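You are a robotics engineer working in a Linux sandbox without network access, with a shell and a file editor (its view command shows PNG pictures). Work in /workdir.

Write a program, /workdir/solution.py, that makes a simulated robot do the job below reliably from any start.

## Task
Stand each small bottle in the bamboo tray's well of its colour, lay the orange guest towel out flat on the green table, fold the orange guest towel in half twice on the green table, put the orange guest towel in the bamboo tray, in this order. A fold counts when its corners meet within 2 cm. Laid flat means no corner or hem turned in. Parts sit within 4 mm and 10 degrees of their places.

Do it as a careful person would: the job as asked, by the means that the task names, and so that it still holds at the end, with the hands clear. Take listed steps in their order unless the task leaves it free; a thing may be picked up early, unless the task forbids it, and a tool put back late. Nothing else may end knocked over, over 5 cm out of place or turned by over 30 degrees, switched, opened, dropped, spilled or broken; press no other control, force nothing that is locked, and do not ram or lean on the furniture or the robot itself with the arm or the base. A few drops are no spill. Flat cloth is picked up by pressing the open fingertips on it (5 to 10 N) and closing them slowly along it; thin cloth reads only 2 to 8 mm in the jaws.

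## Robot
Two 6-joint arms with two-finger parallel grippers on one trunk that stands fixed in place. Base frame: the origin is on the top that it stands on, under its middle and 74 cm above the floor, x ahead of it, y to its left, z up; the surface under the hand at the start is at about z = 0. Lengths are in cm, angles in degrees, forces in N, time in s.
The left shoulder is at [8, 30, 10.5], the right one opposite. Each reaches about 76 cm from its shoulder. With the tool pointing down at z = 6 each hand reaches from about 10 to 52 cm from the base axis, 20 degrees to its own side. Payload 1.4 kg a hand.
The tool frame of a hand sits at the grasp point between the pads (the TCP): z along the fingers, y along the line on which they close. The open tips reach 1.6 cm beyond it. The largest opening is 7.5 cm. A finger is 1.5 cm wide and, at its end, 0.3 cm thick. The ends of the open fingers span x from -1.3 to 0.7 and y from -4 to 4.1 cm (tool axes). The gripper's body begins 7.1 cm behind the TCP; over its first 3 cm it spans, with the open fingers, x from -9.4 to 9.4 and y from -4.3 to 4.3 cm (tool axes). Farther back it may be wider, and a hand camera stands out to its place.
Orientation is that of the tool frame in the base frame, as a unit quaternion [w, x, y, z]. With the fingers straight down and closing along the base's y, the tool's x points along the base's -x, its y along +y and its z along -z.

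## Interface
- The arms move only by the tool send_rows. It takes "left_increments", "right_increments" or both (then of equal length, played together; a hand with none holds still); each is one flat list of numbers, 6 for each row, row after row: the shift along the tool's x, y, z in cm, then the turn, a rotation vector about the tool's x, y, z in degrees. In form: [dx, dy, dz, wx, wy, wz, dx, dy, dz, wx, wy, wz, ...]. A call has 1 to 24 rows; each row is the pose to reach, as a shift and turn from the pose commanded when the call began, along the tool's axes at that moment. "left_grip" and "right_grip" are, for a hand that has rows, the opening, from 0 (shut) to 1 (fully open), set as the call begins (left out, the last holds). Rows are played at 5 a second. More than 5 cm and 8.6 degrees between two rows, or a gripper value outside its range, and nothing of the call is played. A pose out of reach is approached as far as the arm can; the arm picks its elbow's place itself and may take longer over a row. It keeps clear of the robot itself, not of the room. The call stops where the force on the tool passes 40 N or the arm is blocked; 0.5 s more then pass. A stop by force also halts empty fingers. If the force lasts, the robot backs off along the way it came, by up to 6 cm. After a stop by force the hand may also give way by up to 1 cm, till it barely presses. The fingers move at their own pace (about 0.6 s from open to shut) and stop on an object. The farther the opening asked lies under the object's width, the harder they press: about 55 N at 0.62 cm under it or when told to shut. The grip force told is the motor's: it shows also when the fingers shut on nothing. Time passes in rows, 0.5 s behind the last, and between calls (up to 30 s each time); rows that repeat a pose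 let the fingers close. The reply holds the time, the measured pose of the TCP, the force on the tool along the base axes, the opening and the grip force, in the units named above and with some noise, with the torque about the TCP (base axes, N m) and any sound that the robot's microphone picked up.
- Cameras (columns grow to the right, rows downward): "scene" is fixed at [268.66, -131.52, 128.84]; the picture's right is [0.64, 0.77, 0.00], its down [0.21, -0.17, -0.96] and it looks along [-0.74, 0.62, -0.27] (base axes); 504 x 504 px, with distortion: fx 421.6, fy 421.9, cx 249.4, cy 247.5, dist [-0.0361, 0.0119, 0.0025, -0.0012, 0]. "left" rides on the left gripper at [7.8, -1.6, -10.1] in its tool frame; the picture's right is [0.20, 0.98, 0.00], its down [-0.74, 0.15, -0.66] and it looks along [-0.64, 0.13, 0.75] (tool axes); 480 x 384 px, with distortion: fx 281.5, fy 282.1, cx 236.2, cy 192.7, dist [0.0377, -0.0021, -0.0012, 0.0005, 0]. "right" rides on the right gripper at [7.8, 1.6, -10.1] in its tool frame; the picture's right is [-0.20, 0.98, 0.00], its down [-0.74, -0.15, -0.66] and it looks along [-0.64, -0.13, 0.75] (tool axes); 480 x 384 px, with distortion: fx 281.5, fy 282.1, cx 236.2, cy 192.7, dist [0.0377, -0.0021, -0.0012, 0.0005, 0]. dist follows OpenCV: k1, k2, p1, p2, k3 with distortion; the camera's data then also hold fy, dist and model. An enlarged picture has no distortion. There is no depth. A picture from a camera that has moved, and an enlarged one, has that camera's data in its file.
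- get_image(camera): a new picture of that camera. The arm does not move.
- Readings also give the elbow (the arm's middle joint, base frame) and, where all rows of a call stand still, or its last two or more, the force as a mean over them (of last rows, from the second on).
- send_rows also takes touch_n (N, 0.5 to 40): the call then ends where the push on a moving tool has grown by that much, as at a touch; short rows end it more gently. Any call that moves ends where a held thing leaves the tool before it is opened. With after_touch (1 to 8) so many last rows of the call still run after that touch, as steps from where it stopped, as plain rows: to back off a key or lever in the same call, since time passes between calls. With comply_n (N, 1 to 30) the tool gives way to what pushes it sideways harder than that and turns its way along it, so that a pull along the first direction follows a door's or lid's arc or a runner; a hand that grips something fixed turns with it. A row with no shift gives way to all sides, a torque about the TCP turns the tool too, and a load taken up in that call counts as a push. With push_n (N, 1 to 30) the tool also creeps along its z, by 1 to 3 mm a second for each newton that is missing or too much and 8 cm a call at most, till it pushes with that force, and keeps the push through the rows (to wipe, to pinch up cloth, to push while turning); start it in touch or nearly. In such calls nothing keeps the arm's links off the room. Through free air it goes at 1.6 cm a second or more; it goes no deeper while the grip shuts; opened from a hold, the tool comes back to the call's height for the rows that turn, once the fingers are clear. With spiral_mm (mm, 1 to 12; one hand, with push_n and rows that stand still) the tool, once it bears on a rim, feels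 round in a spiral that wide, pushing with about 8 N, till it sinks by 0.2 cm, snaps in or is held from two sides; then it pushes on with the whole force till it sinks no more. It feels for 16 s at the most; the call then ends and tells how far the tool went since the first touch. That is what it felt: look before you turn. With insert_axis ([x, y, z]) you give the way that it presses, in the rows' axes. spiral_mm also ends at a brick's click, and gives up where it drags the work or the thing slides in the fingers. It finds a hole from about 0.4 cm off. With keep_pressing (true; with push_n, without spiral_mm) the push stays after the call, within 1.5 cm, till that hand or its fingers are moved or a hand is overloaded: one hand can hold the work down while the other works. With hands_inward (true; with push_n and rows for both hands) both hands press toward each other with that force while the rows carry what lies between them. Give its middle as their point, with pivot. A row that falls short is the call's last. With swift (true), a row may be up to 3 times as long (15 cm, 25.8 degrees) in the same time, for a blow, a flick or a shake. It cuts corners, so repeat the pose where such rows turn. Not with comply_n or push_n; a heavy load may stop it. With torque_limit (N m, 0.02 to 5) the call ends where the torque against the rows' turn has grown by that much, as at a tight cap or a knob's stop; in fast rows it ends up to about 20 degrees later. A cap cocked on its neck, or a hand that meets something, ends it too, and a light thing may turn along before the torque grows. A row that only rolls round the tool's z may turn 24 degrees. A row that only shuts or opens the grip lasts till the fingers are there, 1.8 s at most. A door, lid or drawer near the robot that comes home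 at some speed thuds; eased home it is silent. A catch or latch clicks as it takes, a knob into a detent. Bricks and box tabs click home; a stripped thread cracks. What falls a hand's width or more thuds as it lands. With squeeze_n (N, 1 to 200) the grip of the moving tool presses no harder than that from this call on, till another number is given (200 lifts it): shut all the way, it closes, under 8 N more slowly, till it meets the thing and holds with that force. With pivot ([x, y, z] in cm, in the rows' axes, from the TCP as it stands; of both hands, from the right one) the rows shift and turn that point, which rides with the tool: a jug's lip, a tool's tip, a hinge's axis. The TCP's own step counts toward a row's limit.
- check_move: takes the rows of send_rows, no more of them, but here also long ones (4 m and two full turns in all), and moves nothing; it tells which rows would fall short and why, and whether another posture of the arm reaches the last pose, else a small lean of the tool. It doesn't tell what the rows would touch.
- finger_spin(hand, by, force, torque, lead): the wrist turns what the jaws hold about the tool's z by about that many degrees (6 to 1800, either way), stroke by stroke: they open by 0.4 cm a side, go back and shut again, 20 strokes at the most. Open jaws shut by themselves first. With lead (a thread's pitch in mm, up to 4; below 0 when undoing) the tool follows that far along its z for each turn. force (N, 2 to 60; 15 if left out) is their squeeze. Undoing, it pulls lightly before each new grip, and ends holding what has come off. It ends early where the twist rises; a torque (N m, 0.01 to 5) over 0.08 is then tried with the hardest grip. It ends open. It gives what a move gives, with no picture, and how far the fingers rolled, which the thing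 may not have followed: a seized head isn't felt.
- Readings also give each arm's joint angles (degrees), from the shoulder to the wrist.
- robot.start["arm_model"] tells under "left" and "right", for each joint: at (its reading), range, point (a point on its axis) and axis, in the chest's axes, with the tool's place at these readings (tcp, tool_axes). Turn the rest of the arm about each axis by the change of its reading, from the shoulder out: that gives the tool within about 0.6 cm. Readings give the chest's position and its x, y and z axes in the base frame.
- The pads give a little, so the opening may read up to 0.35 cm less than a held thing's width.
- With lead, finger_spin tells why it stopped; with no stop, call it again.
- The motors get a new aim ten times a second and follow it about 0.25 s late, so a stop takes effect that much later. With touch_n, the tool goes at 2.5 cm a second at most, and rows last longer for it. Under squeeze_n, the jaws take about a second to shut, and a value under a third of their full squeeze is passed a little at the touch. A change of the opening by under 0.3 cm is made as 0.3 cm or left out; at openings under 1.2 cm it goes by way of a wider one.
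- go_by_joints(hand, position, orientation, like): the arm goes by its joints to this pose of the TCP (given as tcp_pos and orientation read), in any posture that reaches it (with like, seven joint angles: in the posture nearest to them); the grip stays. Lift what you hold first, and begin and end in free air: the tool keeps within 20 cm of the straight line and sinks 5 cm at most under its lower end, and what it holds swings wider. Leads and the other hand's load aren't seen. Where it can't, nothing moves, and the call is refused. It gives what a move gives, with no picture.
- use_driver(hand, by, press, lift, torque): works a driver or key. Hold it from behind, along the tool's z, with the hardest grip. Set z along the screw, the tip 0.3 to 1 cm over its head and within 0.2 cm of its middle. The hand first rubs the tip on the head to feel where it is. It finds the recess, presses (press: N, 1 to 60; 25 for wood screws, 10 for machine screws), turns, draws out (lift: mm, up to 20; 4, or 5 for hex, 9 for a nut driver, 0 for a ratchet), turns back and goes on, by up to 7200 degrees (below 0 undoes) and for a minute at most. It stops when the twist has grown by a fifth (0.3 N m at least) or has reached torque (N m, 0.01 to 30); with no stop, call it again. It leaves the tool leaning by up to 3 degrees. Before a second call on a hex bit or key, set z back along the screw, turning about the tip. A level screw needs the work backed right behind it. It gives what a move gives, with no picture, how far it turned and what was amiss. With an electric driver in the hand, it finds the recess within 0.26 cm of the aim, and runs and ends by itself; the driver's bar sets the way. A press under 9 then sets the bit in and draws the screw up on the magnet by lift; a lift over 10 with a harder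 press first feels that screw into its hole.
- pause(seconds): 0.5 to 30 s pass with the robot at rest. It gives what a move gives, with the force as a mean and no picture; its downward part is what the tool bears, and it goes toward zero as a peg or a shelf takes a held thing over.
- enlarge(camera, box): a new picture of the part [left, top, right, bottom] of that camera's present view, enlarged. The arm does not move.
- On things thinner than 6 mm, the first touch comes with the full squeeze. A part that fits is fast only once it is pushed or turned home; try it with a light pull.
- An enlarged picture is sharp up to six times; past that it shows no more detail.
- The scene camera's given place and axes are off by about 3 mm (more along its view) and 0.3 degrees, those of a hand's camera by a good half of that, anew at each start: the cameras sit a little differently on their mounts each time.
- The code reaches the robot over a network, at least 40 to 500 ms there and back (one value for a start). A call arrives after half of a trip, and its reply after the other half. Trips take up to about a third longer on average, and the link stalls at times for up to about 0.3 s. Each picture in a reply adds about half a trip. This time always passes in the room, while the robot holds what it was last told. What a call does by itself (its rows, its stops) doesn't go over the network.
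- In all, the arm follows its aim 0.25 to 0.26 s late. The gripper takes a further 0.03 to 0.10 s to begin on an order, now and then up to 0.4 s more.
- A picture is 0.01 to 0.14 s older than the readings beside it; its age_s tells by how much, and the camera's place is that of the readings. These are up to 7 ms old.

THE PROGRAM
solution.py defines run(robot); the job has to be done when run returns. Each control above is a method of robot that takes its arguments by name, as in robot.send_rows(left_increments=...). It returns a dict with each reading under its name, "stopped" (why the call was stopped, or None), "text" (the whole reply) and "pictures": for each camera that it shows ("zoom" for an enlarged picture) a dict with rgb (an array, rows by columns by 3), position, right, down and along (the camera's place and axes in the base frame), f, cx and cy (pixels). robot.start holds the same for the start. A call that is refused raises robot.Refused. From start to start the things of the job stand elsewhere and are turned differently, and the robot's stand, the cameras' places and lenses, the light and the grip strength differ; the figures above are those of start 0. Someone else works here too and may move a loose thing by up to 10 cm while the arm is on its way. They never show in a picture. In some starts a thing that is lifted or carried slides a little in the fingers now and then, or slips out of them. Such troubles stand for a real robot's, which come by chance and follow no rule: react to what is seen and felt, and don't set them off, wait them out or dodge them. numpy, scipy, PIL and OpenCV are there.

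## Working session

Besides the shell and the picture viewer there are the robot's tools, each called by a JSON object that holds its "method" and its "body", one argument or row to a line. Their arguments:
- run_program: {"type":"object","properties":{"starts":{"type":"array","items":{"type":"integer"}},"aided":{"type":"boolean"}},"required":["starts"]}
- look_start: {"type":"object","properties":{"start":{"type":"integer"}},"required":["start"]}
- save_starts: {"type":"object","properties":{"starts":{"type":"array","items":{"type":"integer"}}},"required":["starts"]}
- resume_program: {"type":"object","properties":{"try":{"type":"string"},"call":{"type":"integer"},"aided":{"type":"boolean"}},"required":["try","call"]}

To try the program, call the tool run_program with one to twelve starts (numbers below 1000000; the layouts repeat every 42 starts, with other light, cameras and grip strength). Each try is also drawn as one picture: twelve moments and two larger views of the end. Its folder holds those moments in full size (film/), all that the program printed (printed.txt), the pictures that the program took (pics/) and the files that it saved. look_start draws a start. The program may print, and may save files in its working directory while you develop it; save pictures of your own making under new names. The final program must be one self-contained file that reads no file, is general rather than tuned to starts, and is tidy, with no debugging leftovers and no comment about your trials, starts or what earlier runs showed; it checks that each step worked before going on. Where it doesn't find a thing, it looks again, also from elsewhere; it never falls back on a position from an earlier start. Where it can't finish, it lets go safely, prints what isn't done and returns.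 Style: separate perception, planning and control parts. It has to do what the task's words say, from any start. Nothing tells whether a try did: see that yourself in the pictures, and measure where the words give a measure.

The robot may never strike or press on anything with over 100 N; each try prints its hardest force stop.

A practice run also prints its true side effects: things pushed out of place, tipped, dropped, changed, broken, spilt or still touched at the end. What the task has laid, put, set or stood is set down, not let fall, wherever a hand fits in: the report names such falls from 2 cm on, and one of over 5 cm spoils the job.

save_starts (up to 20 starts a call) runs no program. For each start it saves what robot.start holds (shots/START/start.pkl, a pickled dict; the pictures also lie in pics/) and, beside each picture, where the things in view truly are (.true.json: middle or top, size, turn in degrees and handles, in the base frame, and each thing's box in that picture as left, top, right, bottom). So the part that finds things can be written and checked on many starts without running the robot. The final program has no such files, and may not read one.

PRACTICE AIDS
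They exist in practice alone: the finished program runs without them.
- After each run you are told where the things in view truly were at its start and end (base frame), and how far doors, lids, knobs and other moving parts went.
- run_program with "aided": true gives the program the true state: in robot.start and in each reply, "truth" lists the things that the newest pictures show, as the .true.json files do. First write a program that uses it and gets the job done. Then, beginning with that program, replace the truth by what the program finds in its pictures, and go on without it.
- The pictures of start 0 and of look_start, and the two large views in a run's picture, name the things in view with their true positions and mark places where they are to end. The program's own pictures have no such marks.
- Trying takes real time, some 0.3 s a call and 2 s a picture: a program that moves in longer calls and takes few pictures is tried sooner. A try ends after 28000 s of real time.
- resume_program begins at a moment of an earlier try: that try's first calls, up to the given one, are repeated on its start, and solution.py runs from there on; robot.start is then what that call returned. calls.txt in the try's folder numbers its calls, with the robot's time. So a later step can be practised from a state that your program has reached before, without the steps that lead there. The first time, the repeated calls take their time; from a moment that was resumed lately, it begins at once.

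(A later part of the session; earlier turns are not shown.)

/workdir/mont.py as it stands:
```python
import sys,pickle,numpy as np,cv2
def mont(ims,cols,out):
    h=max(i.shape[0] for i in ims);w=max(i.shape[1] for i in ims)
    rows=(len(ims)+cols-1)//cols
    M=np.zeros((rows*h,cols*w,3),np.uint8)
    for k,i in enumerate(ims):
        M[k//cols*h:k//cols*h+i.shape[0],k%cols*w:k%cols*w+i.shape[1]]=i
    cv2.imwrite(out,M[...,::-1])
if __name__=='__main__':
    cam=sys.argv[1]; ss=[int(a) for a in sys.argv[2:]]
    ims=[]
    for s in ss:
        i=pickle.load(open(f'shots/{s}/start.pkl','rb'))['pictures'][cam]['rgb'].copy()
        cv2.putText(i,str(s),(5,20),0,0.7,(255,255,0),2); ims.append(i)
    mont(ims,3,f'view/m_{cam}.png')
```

```bash
cd /workdir; cat src/32_plan_bottles.py src/55_bottles.py; cat exp/common.py exp/tw.py exp/e13.py exp/e12.py exp/e5.py; cat build.sh
```

```text
BOTTLE_OPENING, GRIP_HEIGHT, EASY_REACH = 4.8, 5.7, 46.0


def bottle_spheres(held):
    return [[*held.point(height), BOTTLE_RADIUS] for height in (1.4, 3.4, 5.4)]


def bottle_in_hand(bottle, place, axes):
    """The bottle in the tool frame, once the jaws have centred it between them."""
    axis = unit(bottle.axis @ axes * [1, 0, 1])
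    return Bottle((bottle.point(GRIP_HEIGHT) - place) @ axes * [1, 0, 1] - GRIP_HEIGHT * axis, axis)


def upright_poses(held, foot, yaws):
    """The tool poses, one for each yaw, in which the held bottle stands on this point."""
    axes = tool_axes(yaws, -np.degrees(np.arctan2(held.axis[0], -held.axis[2])))
    return foot - axes @ held.foot, axes


def rated_postures(arm, places, axes, clearance):
    """The joints for several tool poses, and the cost of each: infinite if out of reach or not clear of things."""
    joints = arm.solve(places, axes)
    hover = arm.reach(at_height(places, HOVER), axes)
    margins = np.minimum(arm.joint_margin(joints), arm.joint_margin(arm.solve(places + UP, axes)))
    gaps = np.minimum(clearance(joints), clearance(hover))
    costs = np.abs(joints[:, 5]) / 20 + 30 * np.maximum(1.5 - gaps, 0) + np.maximum(10 - margins, 0) / 2
    costs += np.maximum(LOADED_SHOULDER - hover[:, 1], 0)
    costs[(margins < 2) | (gaps < 0.1) | (arm.joint_margin(hover) < 1.5)] = np.inf
    return joints, costs


def best_posture(arm, places, axes, clearance, extra_costs):
    joints, costs = rated_postures(arm, places, axes, clearance)
    if costs.min() == np.inf:
        raise Setback(f"the {arm.hand} hand can't get there")
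    return joints[(costs + extra_costs).argmin()]


def plan_bottle_grip(arm, bottle, clearance):
    """The posture to grip a bottle in; at one that lies, the fingers lean toward its foot if they can."""
    if bottle.stands:
        yaws, leans = np.mgrid[-180:180:10, 0:40:5].reshape(2, -1)
        costs = leans / 2
    else:
        backward, leans = np.meshgrid([1, -1], np.arange(-20, 39, 2))
        backward, leans = backward.ravel(), leans.ravel()
        yaws, costs = heading(bottle.axis) + 90 * (1 + backward), 40.0 - backward * leans
    return best_posture(arm, np.tile(bottle.point(GRIP_HEIGHT), (len(yaws), 1)), tool_axes(yaws, leans), clearance, costs)


def plan_lying(arm, held, place, clearance):
    """The posture that lays a held bottle down with its foot away from the arm, where it is easy to stand up."""
    lean = np.degrees(np.arctan2(held.axis[2], held.axis[0]))
    lean, flipped = wrap(2 * lean) / 2, held.axis[0] < 0
    yaws = np.arange(-180, 180, 5)
    costs = np.abs(wrap(yaws + 180 * flipped - heading(place - arm.base)))
    return best_posture(arm, np.tile(place, (len(yaws), 1)), tool_axes(yaws, -lean), clearance, costs / 2)


def plan_standing(arm, held, foot, clearance):
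    yaws = np.arange(-180, 180, 5)
    return best_posture(arm, *upright_poses(held, foot, yaws), clearance, np.zeros(len(yaws)))


def plan_bare_spot(arms, table, blocks, near):
    """A bare place that these arms reach with upright fingers."""
    spots = MAP_CELLS[::2, ::2].reshape(-1, 3)
    room = np.min([table.room(spots)] + [block.side_distance(spots) for block in blocks], axis=0)
    reaches = np.array([norm((spots - arm.base)[:, :2]) for arm in arms])
    costs = (4 * np.maximum(7 - room, 0) + np.maximum(reaches - 36, 0).sum(axis=0) + 3 * np.maximum(22 - reaches, 0).sum(axis=0)
             + 3 * np.maximum(21 - norm(spots), 0) + norm(spots - near) / 20)
    return spots[costs.argmin()]


def cheapest_way(cells, costs, start, goal, count=120):
    """A smooth line of evenly spaced points through a grid of costs."""
    index = np.arange(costs.size).reshape(costs.shape)[2:-2, 2:-2].ravel()
    steps = [(i, j) for i in range(-2, 3) for j in range(-2, 3) if np.gcd(i, j) == 1]
    targets = np.array([index + i * costs.shape[1] + j for i, j in steps])
    weights = norm(np.array(steps))[:, None] * (costs.ravel()[index] + costs.ravel()[targets])
    graph = csr_matrix((weights.ravel(), (np.tile(index, len(steps)), targets.ravel())), (costs.size, costs.size))
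    points = cells.reshape(-1, 3)[:, :2]
    route, last = [norm(points - start[:2]).argmin()], norm(points - goal[:2]).argmin()
    previous = dijkstra(graph, indices=last, return_predecessors=True)[1]
    while previous[route[-1]] >= 0:
        route.append(previous[route[-1]])
    way = np.vstack([start[:2], points[route[1:-1]], goal[:2]])
    for _ in range(4):
        way[1:-1] = (way[:-2] + 2 * way[1:-1] + way[2:]) / 4
    return evenly_spaced(way, count)


def plan_carry(arm, start, goal, held, blocks, clearance):
    """A joint path that takes a bottle round what stands in its way, and over low things."""
    ends = [arm.pose(joints) for joints in (start, goal)]
    feet = np.array([place + axes @ held.foot for place, axes in ends])
    cells = MAP_CELLS[::2, ::2]
    reaches = norm((cells - arm.base)[..., :2])
    costs = 1 + 3 * (np.maximum(18 - reaches, 0) + np.maximum(reaches - 46, 0) + np.maximum(18 - norm(cells), 0))
    for block in blocks:
        costs += (4 + block.height ** 2 / 4) * np.clip((5 - block.side_distance(cells)) / 3, 0, 1) ** 2
    way = cheapest_way(cells, costs, *feet)
    needed = np.max([np.where(block.side_distance(way) < BOTTLE_RADIUS + 0.9, block.height + 0.8, 0) for block in blocks], axis=0)
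    heights = (needed + 1.6 - 0.8 * np.maximum(norm(way[:, None] - way) - 1.5, 0)).max(axis=1)
    bearings, share = heading(way - arm.base[:2]), np.linspace(0, 1, len(way))
    first, last = turn(2, -bearings[0]) @ ends[0][1], turn(2, -bearings[-1]) @ ends[1][1]
    rolls = turn(2, (goal[5] - start[5]) * share)
    axes = turn(2, bearings) @ rolls @ first @ from_rotvec(share[:, None] * to_rotvec((rolls[-1] @ first).T @ last))
    axes = np.concatenate([np.repeat(axes[:1], 8, axis=0), axes])
    for extra in (0, 1.5, 3, 5, 7):
        line = np.vstack([np.linspace(feet[0], [*way[0], heights[0] + extra], 8), at_height(way, heights + extra)])
        path = arm.reach(line - axes @ held.foot, axes)
        if arm.joint_margin(path).min() > 1 and clearance(path).min() > min(1.0, clearance(path[[0, -1]]).min() - 0.3):
            return path
    raise Setback("no clear way for the bottle")


class BottleWork:
    """Brings the bottles into their wells, handing them over on the table where need be."""

    def __init__(self, skills, scene):
        self.skills, self.scene = skills, scene
        self.hand = self.colour = self.held = self.origin = self.first_view = None

    def clearance(self, opening=BOTTLE_OPENING, floor=-0.8, **more):
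        return self.skills.clearance(self.hand, floor, blocks=self.scene.blocks(self.colour), opening=opening, **more)

    def foot(self):
        place, axes = self.skills.pose(self.hand)
        return place + axes @ self.held.foot

    def grips_bottle(self):
        return 1.6 < self.skills.width(self.hand) < 3.3

    def pick(self, hand, colour):
        """Takes a bottle by its body, after a last look from just above it."""
        self.hand, self.colour = hand, colour
        skills, arm, bottle = self.skills, self.skills.arms[hand], self.scene.bottles[colour]
        axes = arm.pose(plan_bottle_grip(arm, bottle, self.clearance()))[1]
        skills.travel(hand, arm.reach(at_height(bottle.point(GRIP_HEIGHT), HOVER), axes), BOTTLE_OPENING)
        if bottle.stands:
            cap = find_cap(skills.snap(hand), colour, bottle.cap[2], bottle.cap, 3.0)
            if cap is None or norm(cap - bottle.cap) > 1.5:
                raise Setback(f"the {colour} bottle is not where it was")
            bottle = self.scene.bottles[colour] = bottle_under(cap)
        grip = bottle.point(GRIP_HEIGHT)
        moved = skills.glide({hand: [(grip + 4.5 * UP, axes), (grip, axes)]}, SLOW)
        if not moved or skills.settle(hand, grip, axes, 0.15) > 0.7:
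            raise Setback(f"something is in the way of the {colour} bottle")
        skills.set_jaws({hand: 0}, 4)
        if not self.grips_bottle():
            raise Setback(f"the jaws missed the {colour} bottle")
        self.held = bottle_in_hand(bottle, *skills.pose(hand))
        self.origin = bottle.foot if bottle.stands else None
        self.first_view = skills.snap(hand)

    def move(self, path, pace):
        if not self.skills.follow({self.hand: path}, pace) or not self.grips_bottle():
            self.scene.bottles[self.colour] = Bottle(self.foot(), UP)
            raise Setback(f"the {self.colour} bottle did not get there")

    def move_foot(self, foot, axes):
        self.move(self.skills.line(self.hand, [(foot - axes @ self.held.foot, axes)]), SLOW)

    def check_hold(self):
        """Looks at the held bottle; if it has slid, the hold is corrected and the step given up."""
        view = self.skills.snap(self.hand)
        slide = measure_slide(self.first_view, view, self.held)
        if slide is None or abs(slide) > 0.22 or self.skills.width(self.hand) < 2.45:
            self.held = Bottle(self.held.point(-3.0 if slide is None else -slide), self.held.axis)
            raise Setback(f"the {self.colour} bottle has slid in the jaws")
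        return view

    def swing_over(self, goal):
        """Turns a bottle that lay on the table, in the air, until it is just above its place."""
        skills, arm = self.skills, self.skills.arms[self.hand]
        self.move_foot(self.foot() + 4 * UP, skills.pose(self.hand)[1])
        place, axes = arm.pose(goal)
        clearance = self.clearance(3.6, 0.0, load=bottle_spheres(self.held))
        self.move(plan_travel(skills.joints(self.hand), arm.reach(place + 2.5 * UP, axes), clearance, skills.random), 3.0)

    def carry(self, foot, check_before=None):
        """Carries the bottle to just above a point; gives the tool's axes for standing it there.

        Before it passes over the block `check_before`, its hold is checked.
        """
        skills, arm = self.skills, self.skills.arms[self.hand]
        goal = plan_standing(arm, self.held, foot, self.clearance(3.6))
        if (skills.pose(self.hand)[1] @ self.held.axis)[2] < 0.8:
            self.swing_over(goal)
            return arm.pose(goal)[1]
        blocks = self.scene.blocks(self.colour) + [self.scene.table.heap]
        path = plan_carry(arm, skills.joints(self.hand), goal, self.held, blocks, self.clearance(3.6))
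        first = 0 if check_before is None else (check_before.side_distance(arm.pose(path)[0]) < 4).argmax()
        if first > 8:
            self.move(path[:first + 1], 3.0)
            self.check_hold()
            path = path[first:]
        self.move(path, 3.0)
        return arm.pose(goal)[1]

    def let_go(self, opening):
        self.skills.set_jaws({self.hand: opening})
        self.held = None
        self.skills.rise(self.hand)

    def set_down(self, foot, check=True):
        axes = self.carry(foot)
        if check and not looks_bare(self.check_hold(), foot):
            raise Setback("something lies where the bottle was to stand")
        self.move_foot(foot + 0.8 * UP, axes)
        if axes[2, 2] < -0.9:
            self.skills.hold_still([self.hand], 8 if check else 16, push_n=4)
        else:
            self.move_foot(foot, axes)
        self.scene.bottles[self.colour] = Bottle(at_height(self.foot(), foot[2]), UP)
        self.let_go(BOTTLE_OPENING)

    def stand_up(self):
        """Stands up a bottle that lay, or at least lays it down the way that allows it."""
        skills, arm = self.skills, self.skills.arms[self.hand]
        spot = self.bare_spot([self.hand], self.foot())
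        try:
            plan_standing(arm, self.held, spot, self.clearance(3.6))
        except Setback:
            place, axes = arm.pose(goal := plan_lying(arm, self.held, at_height(spot, 1.9), self.clearance()))
            self.swing_over(goal)
            skills.glide({self.hand: [(place, axes)]}, SLOW)
            self.scene.bottles[self.colour] = Bottle(self.foot(), axes @ self.held.axis)
            self.let_go(BOTTLE_OPENING)
            raise Setback(f"the {self.colour} bottle had to be turned first") from None
        self.set_down(spot, check=False)

    def insert(self):
        """Stands the held bottle in its well, and checks by depth and by sight that it is in."""
        skills, scene, hand, colour = self.skills, self.scene, self.hand, self.colour
        well = scene.tray.wells[colour]
        axes = self.carry(well, scene.tray.block)
        self.move_foot(well + 2.4 * UP, axes)
        pairs = scene.sight_wells([self.check_hold()], 1.0)
        if not len(pairs):
            raise Setback("the wells are not where they were")
        was, seen = pairs[norm(pairs[:, 0] - well[:2]).argmin()]
        well = well + at_height(seen - was, 0)
        for width in (4, 8):
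            skills.settle(hand, well + 0.6 * UP - axes @ self.held.foot, axes)
            skills.hold_still([hand], 12, push_n=6, spiral_mm=width)
            if self.foot()[2] < TRAY_TOP - 0.6:
                break
        else:
            raise Setback(f"the {colour} bottle does not go into its well")
        skills.hold_still([hand], 4, push_n=4)
        self.let_go(3.8)
        cap = find_cap(skills.snap(hand), colour, TRAY_FLOOR + BOTTLE_HEIGHT, well, 2.5)
        scene.bottles[colour] = Bottle(well, UP) if cap is None else bottle_under(cap)
        if not scene.is_seated(colour):
            raise Setback(f"the {colour} bottle does not stand in its well")

    def bare_spot(self, hands, near):
        blocks = self.scene.blocks(self.colour) + [self.scene.table.heap]
        return plan_bare_spot([self.skills.arms[hand] for hand in hands], self.scene.table, blocks, near)

    def pick_with_either(self, colour):
        """Takes the bottle with the hand nearer to it, or else with the other one."""
        hand = nearest_hand(self.scene.bottles[colour].foot)
        self.hand, self.colour = hand, colour
        try:
            plan_bottle_grip(self.skills.arms[hand], self.scene.bottles[colour], self.clearance())
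        except Setback:
            hand = OTHER[hand]
        self.pick(hand, colour)

    def bring(self, colour):
        skills, scene = self.skills, self.scene
        if scene.is_seated(colour):
            return
        well, bottle = scene.tray.wells[colour], scene.bottles[colour]
        placer = nearest_hand(scene.tray.centre)
        if not bottle.stands:
            self.pick_with_either(colour)
            self.stand_up()
            skills.park(self.hand)
        if norm((scene.bottles[colour].foot - skills.arms[placer].base)[:2]) > EASY_REACH:
            self.pick_with_either(colour)
            self.set_down(self.bare_spot(HANDS, well))
            skills.park(self.hand)
        self.pick(placer, colour)
        self.insert()
        skills.park(placer)

    def free_hands(self):
        """Puts back a bottle that is still held and draws both arms back."""
        if self.held is not None and self.grips_bottle():
            self.skills.shift({self.hand: max(TRAY_TOP + 1 - self.foot()[2], 0.1) * UP})
            self.set_down(self.bare_spot(HANDS, self.foot()) if self.origin is None else self.origin, check=False)
        self.held = None
        for hand in sorted(HANDS, key=lambda hand: hand != self.hand):
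            self.skills.set_jaws({hand: max(self.skills.width(hand), BOTTLE_OPENING)})
            self.skills.park(hand)

    def recover(self):
        self.free_hands()
        self.scene.review()

    def run(self):
        side = SIDE[nearest_hand(self.scene.tray.centre)]
        for colour in sorted(COLOURS, key=lambda colour: -side * self.scene.tray.wells[colour][1]):
            persist(lambda: self.bring(colour), 7, self.recover)

# ---------------- dev helpers
import time,pickle,os,sys
np.set_printoptions(precision=2,suppress=True,linewidth=170)
class Dev:
    def __init__(s,robot,m=None):
        s.r=robot;s.t0=time.time();s.truth=robot.start.get('truth')
        if 'left' not in robot.start.get('pictures',{}) or 'right' not in robot.start.get('pictures',{}):
            P={}
            for h in HANDS: r=robot.get_image(camera=h);P[h]=r['pictures'][h]
            robot.start=dict(robot.pause(seconds=0.5));robot.start['pictures']=P
        s.m=m or Motion(robot)
    def say(s,tag,*hands):
        l=s.m.readings
        for h in hands or HANDS:
            p,R=s.m.pose(h);print(f"{tag} {h[0]} t={l['clock']:.0f} p={p} z={R[:,2]} F={s.m.force(h)} w={l[h+'_width']} g={l[h+'_grip_force']} {l['stopped'] or ''}",flush=True)
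    def zoom(s,c=(33,0,8),half=36):
        k=s.sc=getattr(s,'sc',None) or s.r.start['pictures'].get('scene') or s.r.get_image(camera='scene')['pictures']['scene']
        X=np.array([k['right'],k['down'],k['along']])@(np.array(c)-k['position']);u=X[:2]/X[2]*k['f']+[k['cx'],k['cy']];r=half/X[2]*k['f']
        r=s.r.enlarge(camera='scene',box=[int(v) for v in np.clip([u[0]-r,u[1]-r,u[0]+r,u[1]+r],0,503)])
        if r.get('truth'): s.truth=r['truth']
    def pic(s,h):
        r=s.r.get_image(camera=h)
        if r.get('truth'): s.truth=r['truth']
        return r['pictures'][h]
    def towel(s,tag='',**kw):
        s.zoom(**kw)
        for o in s.truth or []:
            if 'towel' in o['name']:
                C=np.array(o['own_corners']);print(tag,'TOWEL',o['own_corners'],'top',o['top_z'],'open',o['lies_open'],'edges',norm(C-np.roll(C,-1,0)),flush=True);return C
    def goq(s,goals):
        s.m.follow({h:np.linspace(s.m.joints(h),q,40) for h,q in goals.items()})
    def pinch(s,T,opening=3.5,push=7,look=False,above=4):
        """T: hand -> (xy, axes)"""
        m=s.m
        m.glide({h:[(at_height(p,2+above),R)] for h,(p,R) in T.items()},grips={h:opening for h in T})
        m.shift({h:-UP*(above-1.5) for h in T});s.say('near',*T)
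        m.hold_still(T,10,push_n=push);s.say('push',*T)
        if look:[s.pic(h) for h in T]
        m.set_jaws({h:0 for h in T},6,push_n=push);s.say('shut',*T)
REST=np.array([0,-5,95,85,0,0.])
class Tap:
    def __init__(s,r): s.r=r;s.log=[];s.start=r.start;s.Refused=r.Refused;s.n=0;s.truth=None;s.trace=[]
    def __getattr__(s,n):
        f=getattr(s.r,n)
        def g(**k):
            r=f(**k);s.n+=1
            if r.get('truth'): s.truth=r['truth']
            if n=='get_image' and k['camera']!='scene': s.log.append((k['camera'],{'pictures':r['pictures'],'truth':r.get('truth'),'n':s.n}))
            if 'clock' in r: s.trace.append((s.n,n,k,{a:b for a,b in r.items() if a not in('pictures','truth','text')}))
            if r.get('stopped') and 'sank and' not in r['stopped']: print('STOPPED',s.n,r['stopped'][:90])
            return r
        return g
    def save(s): pickle.dump((dict(s.start),s.log),open('log.pkl','wb'));pickle.dump(s.trace,open('trace.pkl','wb'))

def save_state(k,sc,name='state.pkl'):
    pickle.dump(dict(errors={h:k.arms[h].errors for h in HANDS},wells=sc.tray.wells,along=sc.tray.along,bottles={c:(b.foot,b.axis) for c,b in sc.bottles.items()}),open(name,'wb'))
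def restore(robot,run):
    """Skills and Scene of an earlier run, for a resumed program"""
    start,log=pickle.load(open(f'/workdir/runs/{run}/log.pkl','rb'));st=pickle.load(open(f'/workdir/runs/{run}/state.pkl','rb'))
    now=robot.pause(seconds=0.5);robot.start=start;k=Skills(robot);k.readings=now
    for h in HANDS:k.arms[h].set_errors(st['errors'][h])
    sc=Scene(k);scan=[View(k.cameras[h],r['pictures'][h]) for h,r in log[:10]]
    sc.table=TableMap(scan);sc.tray=Tray(st['wells'],scan);sc.tray.__init__(st['wells'],scan);sc.bottles={c:Bottle(*b) for c,b in st['bottles'].items()}
    save_state(k,sc);return k,sc
def guarded(f):
    def run(robot):
        import traceback
        robot=Tap(robot)
        try: f(robot)
        except Exception as e: print('FAILED',robot.n,repr(e),[f'{t.name}:{t.lineno}' for t in traceback.extract_tb(e.__traceback__)][1:])
        finally: robot.save()
    return run

import glob
A=np.array
CAL={17:'021_start17',26:'021_start26',32:'021_start32',14:'023_start14',1:'023_start1',39:'023_start39',3:'020_start3',8:'020_start8'}
def boot(robot,n=None):
    """Skills, Scene, Dev with a calibration saved earlier for the same start (n: for resumed programs)"""
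    if n is None:
        for n,run in CAL.items():
            st=pickle.load(open(f'/workdir/shots/{n}/start.pkl','rb'))
            if norm(A(st['pictures']['scene']['position'])-robot.start['pictures']['scene']['position'])<0.01: break
        else: raise Exception('no calibration')
    k,sc=restore(robot,CAL[n]);d=Dev(robot,k);d.n=n
    return k,sc,d
def over(k,h,c,dist=(38,55),spread=(22,15)):
    T=at_height(A(c)[:2]+np.mgrid[-1:2,-1:2].reshape(2,-1).T*spread,0)
    J,shown,f=k.viewpoints(h,T,dist,55)
    return k.view_from(h,J[(shown.sum(1)+f.min(1)*2-joint_distance(J,k.joints(h))/300).argmax()])
def grab(k,d,T,opening=3.5,push=7,look=False):
    """T: hand -> (xy, yaw)"""
    P={}
    for h,(p,yaw) in T.items():
        arm=k.arms[h];q=arm.reach(at_height(p,3.0),tool_axes(yaw));R=arm.pose(q)[1]
        if k.pose(h)[0][2]>9 and norm(k.pose(h)[0][:2]-p[:2])>8: k.travel(h,arm.reach(at_height(p,HOVER),R),opening)
        P[h]=(p,R)
    d.pinch(P,opening,push,look,above=5)
def draw(o,name,marks=(),site=None):
    c=o.border.mean(0);g=plane_grid(c,32,.125,.3)[::-1,::-1]
    best=max(o.views,key=lambda v:v.sample(v.mask('towel'),at_height(FINE_CELLS[o.mask][::50],.3)).sum())
    im=np.ascontiguousarray((np.clip(best.sample(best.image,g),0,1)*255).astype(np.uint8))
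    px=lambda p:np.round(np.stack([(c[1]+32-A(p)[...,1])*8,(c[0]+32-A(p)[...,0])*8],-1)).astype(np.int32)
    for p in px(o.border[::3]):
        if 0<=p.min() and p.max()<513: im[p[1],p[0]]=(0,0,255)
    for q in o.corners[:8]:
        cv2.circle(im,tuple(px(q.tip).tolist()),4,(255,255,255),1);cv2.putText(im,f'{q.doubt:.1f} {q.runs[0]:.0f}/{q.runs[1]:.0f}',tuple((px(q.tip)+[5,-4]).tolist()),0,.4,(255,255,255),1)
    for i,p in enumerate(marks): cv2.putText(im,str(i),tuple((px(p)+[-4,4]).tolist()),0,.45,(0,0,0),2)
    if site: cv2.polylines(im,[px(site.point(A([22,22,-22,-22]),A([14.5,-14.5,-14.5,14.5])))],True,(0,255,255),1)
    os.makedirs('pics',exist_ok=True);cv2.imwrite(f'pics/o_{name}.png',im[...,::-1])
def corners(robot):
    for o in robot.truth or []:
        if 'towel' in o['name']: return A(o['own_corners']),o
    return np.zeros((4,3)),dict(lies_open=0,top_z=0)
def show(robot,W,tag):
    C,o=corners(robot);draw(W.outline,f'{robot.n:03d}_{tag}',C,W.site)
    print(tag,'n',robot.n,'C',C.tolist(),'open',o['lies_open'],'top',o['top_z'],'area',round(W.outline.area),flush=True);return C
SITES={17:(A([36.,0]),0),14:(A([36,-5.]),0),3:(A([36.,0]),0),8:(A([36.,-1]),0),1:(A([36.,-2]),3),26:(A([35.,-4]),0),32:(A([39.,-18]),-3),39:(A([35.,15]),0)}
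def wboot(robot,n=None):
    k,sc,d=boot(robot,n);W=TowelWork(k,sc);sc.bottles={};W.site=Site(*SITES[d.n]);return k,sc,d,W
def nearest(o,p): return min(o.corners,key=lambda c:norm(c.tip-A(p)[:2]))
def both(d): [d.pic(h) for h in HANDS]

def sheet_line(W,yaw=None):
    S=W.outline.sheet(W.site.yaw if yaw is None else yaw);print('  sheet',S.centre,round(S.yaw,1),S.size,[(c.tip.round(1).tolist(),round(float(c.doubt),1)) for c in S.corners.values()],flush=True);return S
def trace_work(W,d,zoom=True,pics=False,cy=None):
    """prints after takes, carries and releases"""
    k=W.skills
    def wrapm(name,after):
        f=getattr(W,name)
        def g(*a,**kw):
            r=None
            try: r=f(*a,**kw);return r
            finally: after(r)
        setattr(W,name,g)
    def st(tag): print(' ',tag,d.r.n,*(f"{h[0]} {W.tips(h).round(1)} w{k.width(h)}" for h in W.held),flush=True)
    def tw(tag):
        if zoom: d.towel('   '+tag,c=(34,W.site.centre[1] if cy is None else cy,6),half=24)
    def shut(r):
        st('shut')
        if pics:[d.pic(h) for h in W.held]
    wrapm('shut',shut);wrapm('shift_seen',lambda r:print('  shift',r));wrapm('tension',lambda r:print('  T',round(W.span(),1),np.round(r,1),end=''))
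    if zoom: wrapm('carry',lambda r:(st('carry'),tw('')))
    wrapm('let_go',lambda r:tw('open'))
@guarded
def run(robot):
    k,sc,d,W=wboot(robot,1);trace_work(W,d,pics=True,cy=10)
    o=W.look_at_site();S=W.outline.sheet(0)
    W.fold_length(S)
    o=W.look(W.site.point(*np.mgrid[-14:17:6,-16:17:8].reshape(2,-1)));show(robot,W,'fold1');S=sheet_line(W)
    cost,grips,goals,way=W.plan_one_hand_fold(S,1,'left',0.55);print(cost,grips)
    W.fold(grips,goals,way,TOWEL_WIDTH)
    o=W.look(W.site.point(*np.mgrid[-14:17:6,-17:5:5].reshape(2,-1)));show(robot,W,'fold2');S=sheet_line(W)
    W.stow(S,1,'left')
    k.park('left');d.towel(c=(38,28,2),half=18)
    o=W.look(Site(sc.tray.bed,heading(sc.tray.along)).point(*np.mgrid[-12:13:6,-8:9:4].reshape(2,-1)))
@guarded
def run(robot):
    k,sc,d,W=wboot(robot,1);trace_work(W,d,pics=True)
    o=W.look_at_site();show(robot,W,'a');S=sheet_line(W)
    W.take(W.plan_pair(S.corners[-1,1],S.corners[-1,-1])[0])
    span=W.stretch(12);W.lay(span,TOWEL_LENGTH/2+2)
    o=W.look_at_site();show(robot,W,'flat');S=sheet_line(W)
    W.fold_length(S)
    o=W.look(W.site.point(*np.mgrid[-18:13:6,-16:17:8].reshape(2,-1)));show(robot,W,'fold1');S=sheet_line(W);print(corners(robot)[1])
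    P=[W.plan_side_fold(S,sd,h) for sd in (1,-1) for h in HANDS];print([p[0] for p in P])
@guarded
def run(robot):
    k=Skills(robot);sc=Scene(k)
    persist(sc.survey,3);print('surveyed',robot.n,k.readings['clock']);save_state(k,sc)
    BottleWork(k,sc).run();print('bottles done',robot.n,k.readings['clock']);save_state(k,sc)
#!/bin/bash
# build.sh [dev files...] : concatenates the sources (and dev files) into solution.py
cd /workdir; cat src/[0-9]*.py "$@" > solution.py; python3 -c "import ast;ast.parse(open('solution.py').read())"
```

```bash
cd /workdir; ls runs | tail -20; ls runs/036_start1 runs/036_start1/pics; cat runs/036_start1/printed.txt; cat pm.py; cat tr.py; cat off.py
```

```text
025_start17
025_start26
025_start3
025_start8
026_start1
026_start14
026_start17
026_start26
026_start3
026_start8
027_start1
028_start1
029_start1
030_start1
031_start1
032_start1
033_start1
034_start1
035_start1
036_start1
runs/036_start1:
calls.txt
film
film.png
log.pkl
pics
printed.txt
solution.py
state.pkl
trace.pkl

runs/036_start1/pics:
288_right.json
288_right.png
291_right.json
291_right.png
294_right.json
294_right.png
299_left.json
299_left.png
300_right.json
300_right.png
305_left.json
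305_left.png
306_right.json
306_right.png
311_zoom.json
311_zoom.png
312_left.json
312_left.png
313_right.json
313_right.png
315_zoom.json
315_zoom.png
318_zoom.json
318_zoom.png
323_right.json
323_right.png
327_right.json
327_right.png
330_left.json
330_left.png
338_left.json
338_left.png
341_zoom.json
341_zoom.png
342_left.json
342_left.png
345_zoom.json
345_zoom.png
348_zoom.json
348_zoom.png
352_right.json
352_right.png
355_right.json
355_right.png
358_left.json
358_left.png
367_left.json
367_left.png
370_zoom.json
370_zoom.png
372_zoom.json
372_zoom.png
375_zoom.json
375_zoom.png
377_zoom.json
377_zoom.png
381_left.json
381_left.png
385_left.json
385_left.png
o_042_fold1.png
o_069_fold2.png
  shift [ 0.6 -0.3]
  shift [0. 0.]
  shut 20 l [14.6  9.1  0.5] w0.29 r [ 16.6 -15.1   0.6] w0.31
  carry 25 l [34.8 11.7 10.8] w0.29 r [ 38.3 -13.1  10.9] w0.29
    TOWEL [[38.4, -13.5, 12.3], [46.8, -13.6, 0.3], [42.1, 13.5, 0.3], [34.5, 12.1, 10.8]] top 12.3 open 0.49 edges [14.65 27.5  13.04 25.94]
  shift [-12.51  -2.03]
  shift [-12.21  -2.63]
  carry 29 l [40.8 11.9  1.4] w0.29 r [ 44.2 -13.4   1.4] w0.29
    TOWEL [[44.5, -13.7, 2.9], [46.3, -13.3, 0.3], [41.8, 13.8, 0.3], [40.6, 12.3, 1.4]] top 2.9 open 0.48 edges [ 3.19 27.47  2.21 26.33]
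   open TOWEL [[46.7, -13.6, 1.0], [46.4, -13.4, 0.3], [41.9, 13.8, 0.3], [42.3, 12.8, 2.7]] top 2.7 open 0.49 edges [ 0.79 27.57  2.63 26.82]
fold1 n 42 C [[46.7, -13.6, 1.0], [46.4, -13.4, 0.3], [41.9, 13.8, 0.3], [42.3, 12.8, 2.7]] open 0.49 top 2.7 area 609
  sheet [34.29 -1.33] 8.7 [20.65 28.81] [([42.3, 14.1], 1.0), ([46.6, -13.5], 1.2), ([22.1, 11.8], 3.2), ([26.1, -17.7], 3.1)]
16.652034139669254 {'left': (Pinch(point=array([33.21, 13.04]), inward=array([ 0.15, -0.99]), layers=2), array([-29.24,  12.13, 115.6 ,  39.84,  -0.11,  40.26]))}
  shift [ 0.1 -0.5]
  shut 51 l [33.4  9.5  0.5] w0.51
  carry 54 l [36.2 -6.6  8.3] w0.48
    TOWEL [[46.8, -13.4, 1.0], [46.4, -13.3, 0.3], [42.1, -1.4, 5.4], [44.2, -1.7, 6.8]] top 10.2 open 0.28 edges [ 0.81 13.64  2.54 13.32]
  shift [ 0.4 -0.4]
  carry 57 l [ 37.3 -12.2   2.9] w0.48
    TOWEL [[47.1, -13.6, 0.9], [46.7, -13.5, 0.3], [44.2, -7.9, 4.5], [46.7, -10.7, 5.3]] top 6.1 open 0.25 edges [0.73 7.43 3.84 5.28]
   open TOWEL [[47.1, -13.6, 0.8], [46.7, -13.4, 0.3], [45.4, -12.2, 2.8], [48.2, -13.2, 0.3]] top 4.8 open 0.27 edges [0.67 3.06 3.88 1.27]
fold2 n 69 C [[47.1, -13.6, 0.8], [46.7, -13.4, 0.3], [45.4, -12.2, 2.8], [48.2, -13.2, 0.3]] open 0.27 top 4.8 area 318
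  sheet [36.07 -8.51] 10.9 [22.07 12.92] [([45.5, 0.4], 0.7), ([48.2, -13.2], 2.5), ([24.2, -4.7], 2.6), ([26.3, -16.6], 1.3)]
  shift [0. 0.]
STOPPED 75 stopped in row 3 (left hand): the held thing left the tool; the commanded pose is now the 
STOPPED 76 stopped in row 3 (left hand): the held thing left the tool; the commanded pose is now the 
  shut 78 l [35.1 -6.   2.1] w1.23
  carry 81 l [44.5  8.1  7.1] w1.14
    TOWEL [[55.5, 1.9, 0.8], [55.1, 2.0, 0.3], [54.0, 2.9, 2.2], [56.7, 2.0, 0.4]] top 9.5 open 0.2 edges [0.65 2.37 3.37 1.27]
  carry 83 l [39.3 31.4  3.1] w1.14
    TOWEL [[51.3, 23.4, 1.4], [51.2, 22.9, 0.9], [49.5, 24.8, 3.6], [52.5, 23.4, 1.2]] top 6.1 open 0.24 edges [0.71 3.71 4.09 1.22]
   open TOWEL [[51.6, 23.2, 1.4], [51.4, 22.7, 0.9], [50.0, 24.8, 3.5], [52.7, 23.3, 1.1]] top 5.4 open 0.26 edges [0.73 3.62 3.91 1.14]
 TOWEL [[51.6, 23.2, 1.4], [51.4, 22.7, 0.9], [50.0, 24.8, 3.5], [52.7, 23.3, 1.1]] top 5.4 open 0.26 edges [0.73 3.62 3.91 1.14]
"""pm.py 'glob' ... : montage of run pictures"""
import sys,glob,cv2,numpy as np
from mont import mont
a=sys.argv[1:];cols=4;h=380
while a[0].startswith('-'):
    o=a.pop(0)
    if o[1]=='c':cols=int(o[2:])
    if o[1]=='h':h=int(o[2:])
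ims=[]
for g in a:
    for f in sorted(glob.glob('runs/'+g)):
        if not f.endswith('png'):continue
        i=cv2.imread(f)[...,::-1];i=cv2.resize(i,None,fx=h/i.shape[0],fy=h/i.shape[0],interpolation=cv2.INTER_AREA)
        i=cv2.copyMakeBorder(i,0,0,0,max(0,int(h*1.25)-i.shape[1]),0)[:,:int(h*1.25)].copy();p=f.split('/')
        cv2.putText(i,p[1][:3]+' '+p[1].split('start')[1]+' '+p[-1][:-4],(4,14),0,.5,(255,255,0),1);ims.append(i)
mont(ims,cols,'view/m.png');print(len(ims))
from off import *
run=sys.argv[1];a,b=int(sys.argv[2]),int(sys.argv[3])
start,log=pickle.load(open(f'runs/{run}/log.pkl','rb'));arms={h:Arm(h,start) for h in HANDS};st=pickle.load(open(f'runs/{run}/state.pkl','rb'))
for h in HANDS:arms[h].set_errors(st['errors'][h])
for n,name,k,r in pickle.load(open(f'runs/{run}/trace.pkl','rb')):
    if a<=n<=b:
        o={x:y for x,y in k.items() if 'incr' not in x}
        for h in HANDS:
            if h+'_increments' in k:
                q=arms[h].read_joints(*tool_reading(r,h));p,R=arms[h].pose(q)
                print(n,h[0],f"rows {len(k[h+'_increments'])//6}",'p',p.round(2),'q',q.round(0).astype(int),'F',np.round(r.get(h+'_mean force') or r[h+'_wrist_force'],1),'w',r[h+'_width'],{x.replace('left_','').replace('right_',''):round(y,2) for x,y in o.items()} or '',(r['stopped'] or '')[25:70])
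import sys,pickle,time,glob,re,os
_src=''.join(open(f).read() for f in sorted(glob.glob('/workdir/src/[0-9]*.py')))
exec(_src,globals())
np.set_printoptions(precision=2,suppress=True,linewidth=170)
from mont import mont
def load(run,cal=True,upto=10**9):
    start,log=pickle.load(open(f'/workdir/runs/{run}/log.pkl','rb'));arms={h:Arm(h,start) for h in HANDS};cams={h:Camera(arms[h],start['pictures'][h]) for h in HANDS}
    V=[]
    for h,r in log:
        v=View(cams[h],r['pictures'][h]);v.n=r.get('n',0);v.truth=r.get('truth');v.rgb=r['pictures'][h]['rgb'];V.append(v)
    L=None
    f=f'/workdir/runs/{run}/state.pkl'
    if os.path.exists(f):
        st=pickle.load(open(f,'rb'))
        for h in HANDS: arms[h].set_errors(st['errors'][h])
        L=st
    elif cal:
        S=[s for v in V if v.n<=upto for s in sight_landmarks(v)];L,e=calibrate(list(arms.values()),S)
    return arms,V,L
def u8(v): return (np.clip(v.image,0,1)*255).astype(np.uint8)
```

```bash
cd /workdir; python3 pm.py -c4 -h330 '036_start1/pics/34[158]_zoom.png' '036_start1/pics/o_069*.png' '036_start1/pics/37*_zoom.png' '036_start1/pics/38*_left.png' '036_start1/pics/35[25]*.png'
```

```text
12
```

View /workdir/view/m.png

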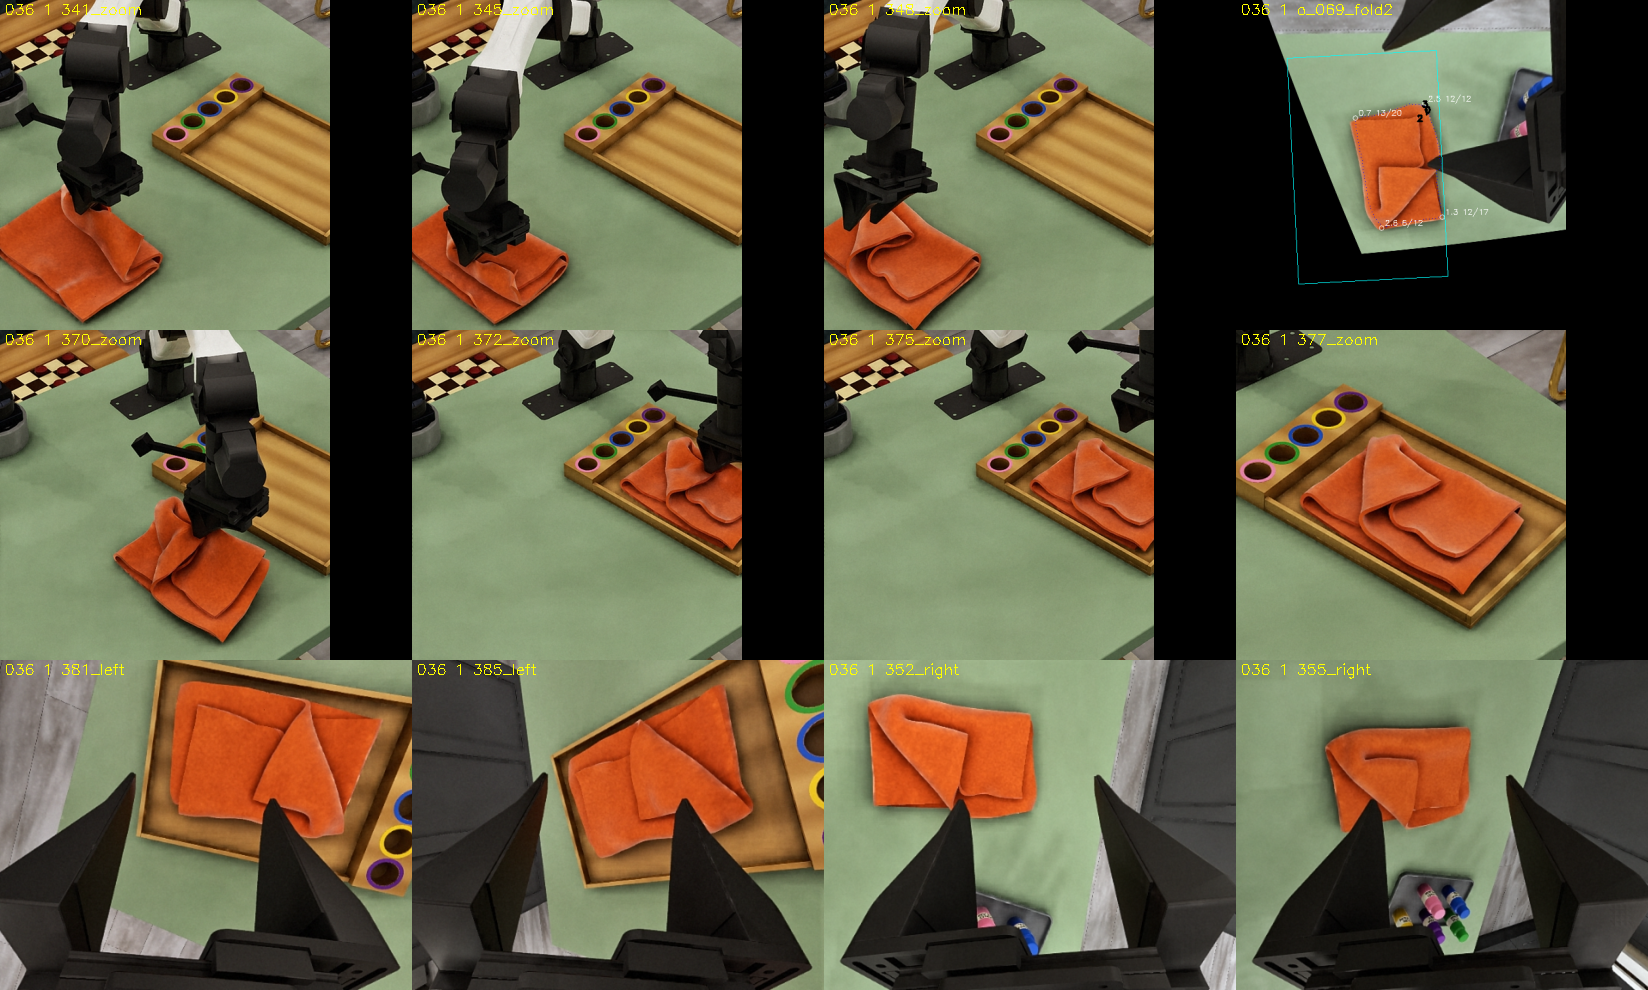

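```bash
cd /workdir; for r in 030 031 032 033; do echo == $r; tail -12 runs/${r}_start1/printed.txt | cut -c1-260; done; cat fake.py; cat t18.py
```

```text
== 030
got TOWEL [[45.8, -17.5, 3.2], [14.4, -17.0, 1.0], [16.2, 9.7, 0.9], [44.8, 8.8, 4.9]] top 4.9 open 0.86 edges [31.48 26.76 28.89 26.37]
got 13
span 24.426847760829094
hang TOWEL [[54.5, -18.7, 41.9], [52.7, -15.4, 0.4], [57.9, 10.6, 3.1], [54.0, 6.1, 42.7]] top 43.9 open 0.11 edges [41.67 26.65 40.05 24.82]
hang l t=288 p=[54.61  6.47 42.62] z=[ 0.86 -0.42 -0.29] F=[-1.81  0.99 -2.51] w=0.37 g=45.1 
hang r t=288 p=[ 53.32 -17.86  42.78] z=[ 0.89  0.23 -0.39] F=[0.78 0.36 0.53] w=0.24 g=41.3 
laid TOWEL [[13.4, -16.7, 1.4], [48.3, -15.9, 0.3], [46.9, 11.7, 0.5], [14.6, 8.8, 3.2]] top 3.5 open 0.87 edges [34.93 27.64 32.54 25.59]
laid 21
laid l t=296 p=[14.5   8.59  3.11] z=[-0.02 -0.4  -0.92] F=[ 2.  -0.9  0.9] w=0.37 g=45.4 
laid r t=296 p=[ 13.25 -15.76   3.26] z=[ 0.    0.07 -1.  ] F=[0.6 0.3 1.1] w=0.24 g=41.3 
open TOWEL [[12.1, -16.8, 0.6], [48.3, -15.9, 0.3], [46.9, 11.7, 0.5], [11.3, 9.9, 0.3]] top 1.4 open 0.91 edges [36.21 27.64 35.65 26.71]
flat n 44 C [[12.1, -16.8, 0.6], [48.3, -15.9, 0.3], [46.9, 11.7, 0.5], [11.3, 9.9, 0.3]] open 0.91 top 1.4 area 1108
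== 031
  carry 40 l [15.5  9.4  1.3] w0.29 r [ 16.8 -15.6   1.3] w0.44
    TOWEL [[17.2, -16.4, 2.1], [59.0, -12.1, 0.3], [55.3, 15.4, 0.3], [15.5, 10.7, 1.1]] top 2.3 open 0.98 edges [42.06 27.75 40.08 27.17]
   open TOWEL [[15.6, -16.4, 1.1], [59.0, -12.1, 0.3], [55.3, 15.4, 0.3], [12.9, 10.6, 0.3]] top 1.1 open 1.0 edges [43.62 27.75 42.67 27.15]
flat n 53 C [[15.6, -16.4, 1.1], [59.0, -12.1, 0.3], [55.3, 15.4, 0.3], [12.9, 10.6, 0.3]] open 1.0 top 1.1 area 1223
  sheet [35.19 -0.37] 6.7 [43.38 27.95] [([55.1, 16.0], 1.1), ([58.4, -11.7], 2.4), ([12.0, 11.1], 1.2), ([15.3, -16.8], 0.9)]
  shift [ 0.6 -0.6]
  shift [-0.2  0.1]
  shut 61 l [14.6  9.4  0.5] w0.26 r [ 16.8 -15.4   0.5] w0.29
  carry 65 l [30.4 11.7 10.9] w0.26 r [ 33.4 -13.1  11.1] w0.26
    TOWEL [[33.3, -13.6, 12.4], [53.9, -11.6, 0.3], [49.9, 15.7, 0.3], [29.9, 12.4, 10.7]] top 12.6 open 0.64 edges [23.97 27.59 22.78 26.28]
  shift None
FAILED 67 Setback('the towel is not where it was') ['run:2077', 'fold_length:1919', 'fold:1910', 'g:2058', 'shift_seen:1754', 'shift_to:841']
== 032
    TOWEL [[33.9, -13.1, 12.5], [44.2, -13.3, 0.3], [39.6, 13.8, 0.3], [30.1, 11.7, 11.2]] top 12.6 open 0.51 edges [15.97 27.49 14.61 25.12]
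  shift [-14.72  -1.94]
  shift [-14.72  -2.04]
  carry 27 l [38.4 12.5  1.3] w0.31 r [ 41.6 -12.    1.4] w0.26
    TOWEL [[41.8, -12.1, 2.6], [44.3, -13.2, 0.3], [39.9, 14.0, 0.3], [38.3, 12.8, 1.3]] top 2.6 open 0.49 edges [ 3.57 27.55  2.24 25.18]
   open TOWEL [[44.7, -12.3, 1.2], [44.2, -13.1, 0.3], [39.9, 14.1, 0.3], [39.6, 13.0, 2.9]] top 2.9 open 0.49 edges [ 1.3  27.54  2.84 25.86]
fold1 n 40 C [[44.7, -12.3, 1.2], [44.2, -13.1, 0.3], [39.9, 14.1, 0.3], [39.6, 13.0, 2.9]] open 0.49 top 2.9 area 609
  sheet [31.97 -0.15] 7.5 [20.97 28.33] [([40.1, 14.5], 1.5), ([44.7, -12.5], 1.7), ([19.8, 13.2], 5.6), ([23.3, -15.9], 1.6)]
{'name': 'orange guest towel', 'centre': [32.2, -0.7, 0.7], 'corners': [[39.9, 14.1, 0.3], [20.3, 11.5, 0.3], [24.1, -15.8, 2.1], [44.2, -13.1, 0.3]], 'top_z': 2.9, 'own_corners': [[44.7, -12.3, 1.2], [44.2, -13.1, 0.3], [39.9, 14.1, 0.3], [39.6, 13.0, 2.9]], 
[np.float64(70.94540340550236), np.float64(33.52650784632419), np.float64(33.84144061347183), inf]
{'right': (Pinch(point=array([21.96, 13.51]), inward=array([ 0.13, -0.99]), layers=2), array([ 76.79,  39.63,  78.33,  56.02, -37.41, -62.69])), 'left': (Pinch(point=array([37.87, 14.23]), inward=array([ 0.13, -0.99]), layers=2), array([-22.3 ,  31.01,  90.42,
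FAILED 42 Setback('the left arm was stopped on its way') ['run:2078', 'fold:1900', 'take:1774', 'approach:1769', 'travel:1330']
== 033
  shut 46 r [ 32.3 -12.    0.4] w0.51
  shut 46 r [ 32.3 -12.    0.4] w0.51
  carry 49 r [30.2  6.5  8.3] w0.46
    TOWEL [[37.5, 3.1, 10.3], [35.6, 0.6, 6.1], [39.4, 12.7, 0.3], [39.1, 12.0, 2.9]] top 11.0 open 0.25 edges [ 5.24 13.95  2.71 11.68]
  shift [ 0.7 -1.6]
  shift [ 0.7 -1.6]
  carry 52 r [30.2 10.6  2.7] w0.46
    TOWEL [[38.8, 9.4, 6.0], [34.9, 4.0, 3.6], [39.4, 12.7, 0.3], [39.2, 12.0, 2.9]] top 6.0 open 0.24 edges [ 7.08 10.34  2.7   4.07]
   open TOWEL [[39.6, 15.0, 0.8], [39.7, 13.2, 2.6], [39.4, 12.7, 0.3], [40.4, 12.8, 1.2]] top 4.1 open 0.28 edges [2.55 2.37 1.35 2.37]
fold2 n 64 C [[39.6, 15.0, 0.8], [39.7, 13.2, 2.6], [39.4, 12.7, 0.3], [40.4, 12.8, 1.2]] open 0.28 top 4.1 area 348
  sheet [29.91  6.54] 4.7 [21.25 15.04] [([39.6, 15.4], 2.2), ([41.4, -0.4], 0.7), ([19.1, 12.7], 3.7), ([19.5, -1.5], 1.9)]
[[39.6, 15.0, 0.8], [19.4, 11.0, 1.9], [19.9, -0.7, 0.3], [41.3, 0.1, 1.9]]
"""kinematic stand-in for the robot, to test plans offline"""
from off import *
A=np.array
class Fake(Skills):
    def __init__(s,n=1):
        class R: pass
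        r=R();r.start=pickle.load(open(f'/workdir/shots/{n}/start.pkl','rb'));super().__init__(r)
        s.q={h:PARKED+[25*SIDE[h],0,0,0,0,0] for h in HANDS};s.w=dict.fromkeys(HANDS,.4);s.log=[]
    def joints(s,h): return s.q[h]
    def width(s,h): return s.w[h]
    def follow(s,paths,pace=0,grips=None,**o):
        for h,p in paths.items(): s.q[h]=p[-1]
        s.log.append(paths);return True
    def play(s,rows,grips=None,**o): return s.follow(rows)
class NoScene:
    def blocks(s): return []
def rect(S,a,l,sa,sl):
    return Corner(S.point(a,l)[:2],A([-sa*direction(S.yaw),-sl*across(direction(S.yaw))]),A([30,28.]),0)
def rep(k,W,tag):
    P=k.log[-1];g=min(k.arms[h].clearance(P[h],[],k.arms[OTHER[h]].all_spheres(P[OTHER[h]] if OTHER[h] in P else k.q[OTHER[h]],3.6),3.6,floor=-1.5).min() for h in P)
    print(tag,f'gap {g:.1f}',*(f'{h[0]} m {Arm.joint_margin(P[h]).min():.0f} dq {np.abs(np.diff(P[h],axis=0)).max():.0f} q {P[h][-1].round().astype(int)} ys {yaw_and_slant(k.pose(h)[1]).round().astype(int)}' for h in P))
_pc=plan_carrying
import builtins
def plan_carrying_dbg(arms,starts,tips,yaws,gaps):
    P=_pc(arms,starts,tips,yaws,gaps);G=gaps(P)
    for i in range(0,len(P),2): print(tips[i,:,2].round(),P[i].round().astype(int).tolist(),G[i].round(1))
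    return P
def dbg(): _pc.__globals__['plan_carrying']=plan_carrying_dbg
from fake import *
class FW(TowelWork):
    def shift_seen(s,hand,point,guess=np.zeros(2),reach=2): return guess
    def tension(s): return 0 if s.span()<25.5 else 10
    def carry(s,ways,*a,**k):
        super().carry(ways,*a,**k);rep(s.skills,s,'   ')
def sheet(S,size): return Sheet(S.centre,S.yaw,A(size),{(e,sd):rect(S,e*size[0]/2,sd*size[1]/2,e,sd) for e in(1,-1) for sd in (1,-1)})
if __name__=='__main__':
  for c,yaw in [((36,0),0),((36,-7),-3),((37,-10),-9),((39,-18),0),((35,15),0)]:
    k=Fake();W=FW(k,NoScene());S=W.site=Site(A(c,float),yaw);t=time.time();print(c,yaw)
    try:
        G,cost=W.plan_pair(rect(S,10,14,1,1),rect(S,10,-14,1,-1));print('cost',cost)
        W.take(G);rep(k,W,'pinch')
        W.stretch(12)
        W.lay(24.6,TOWEL_LENGTH/2+2)
    except Setback as e: print(e)
    try:
        k.park('left');k.park('right');k.w=dict.fromkeys(HANDS,.4)
        W.fold_length(sheet(S,(43.5,27.6)))
    except Setback as e: print(e)
    print(time.time()-t)
```

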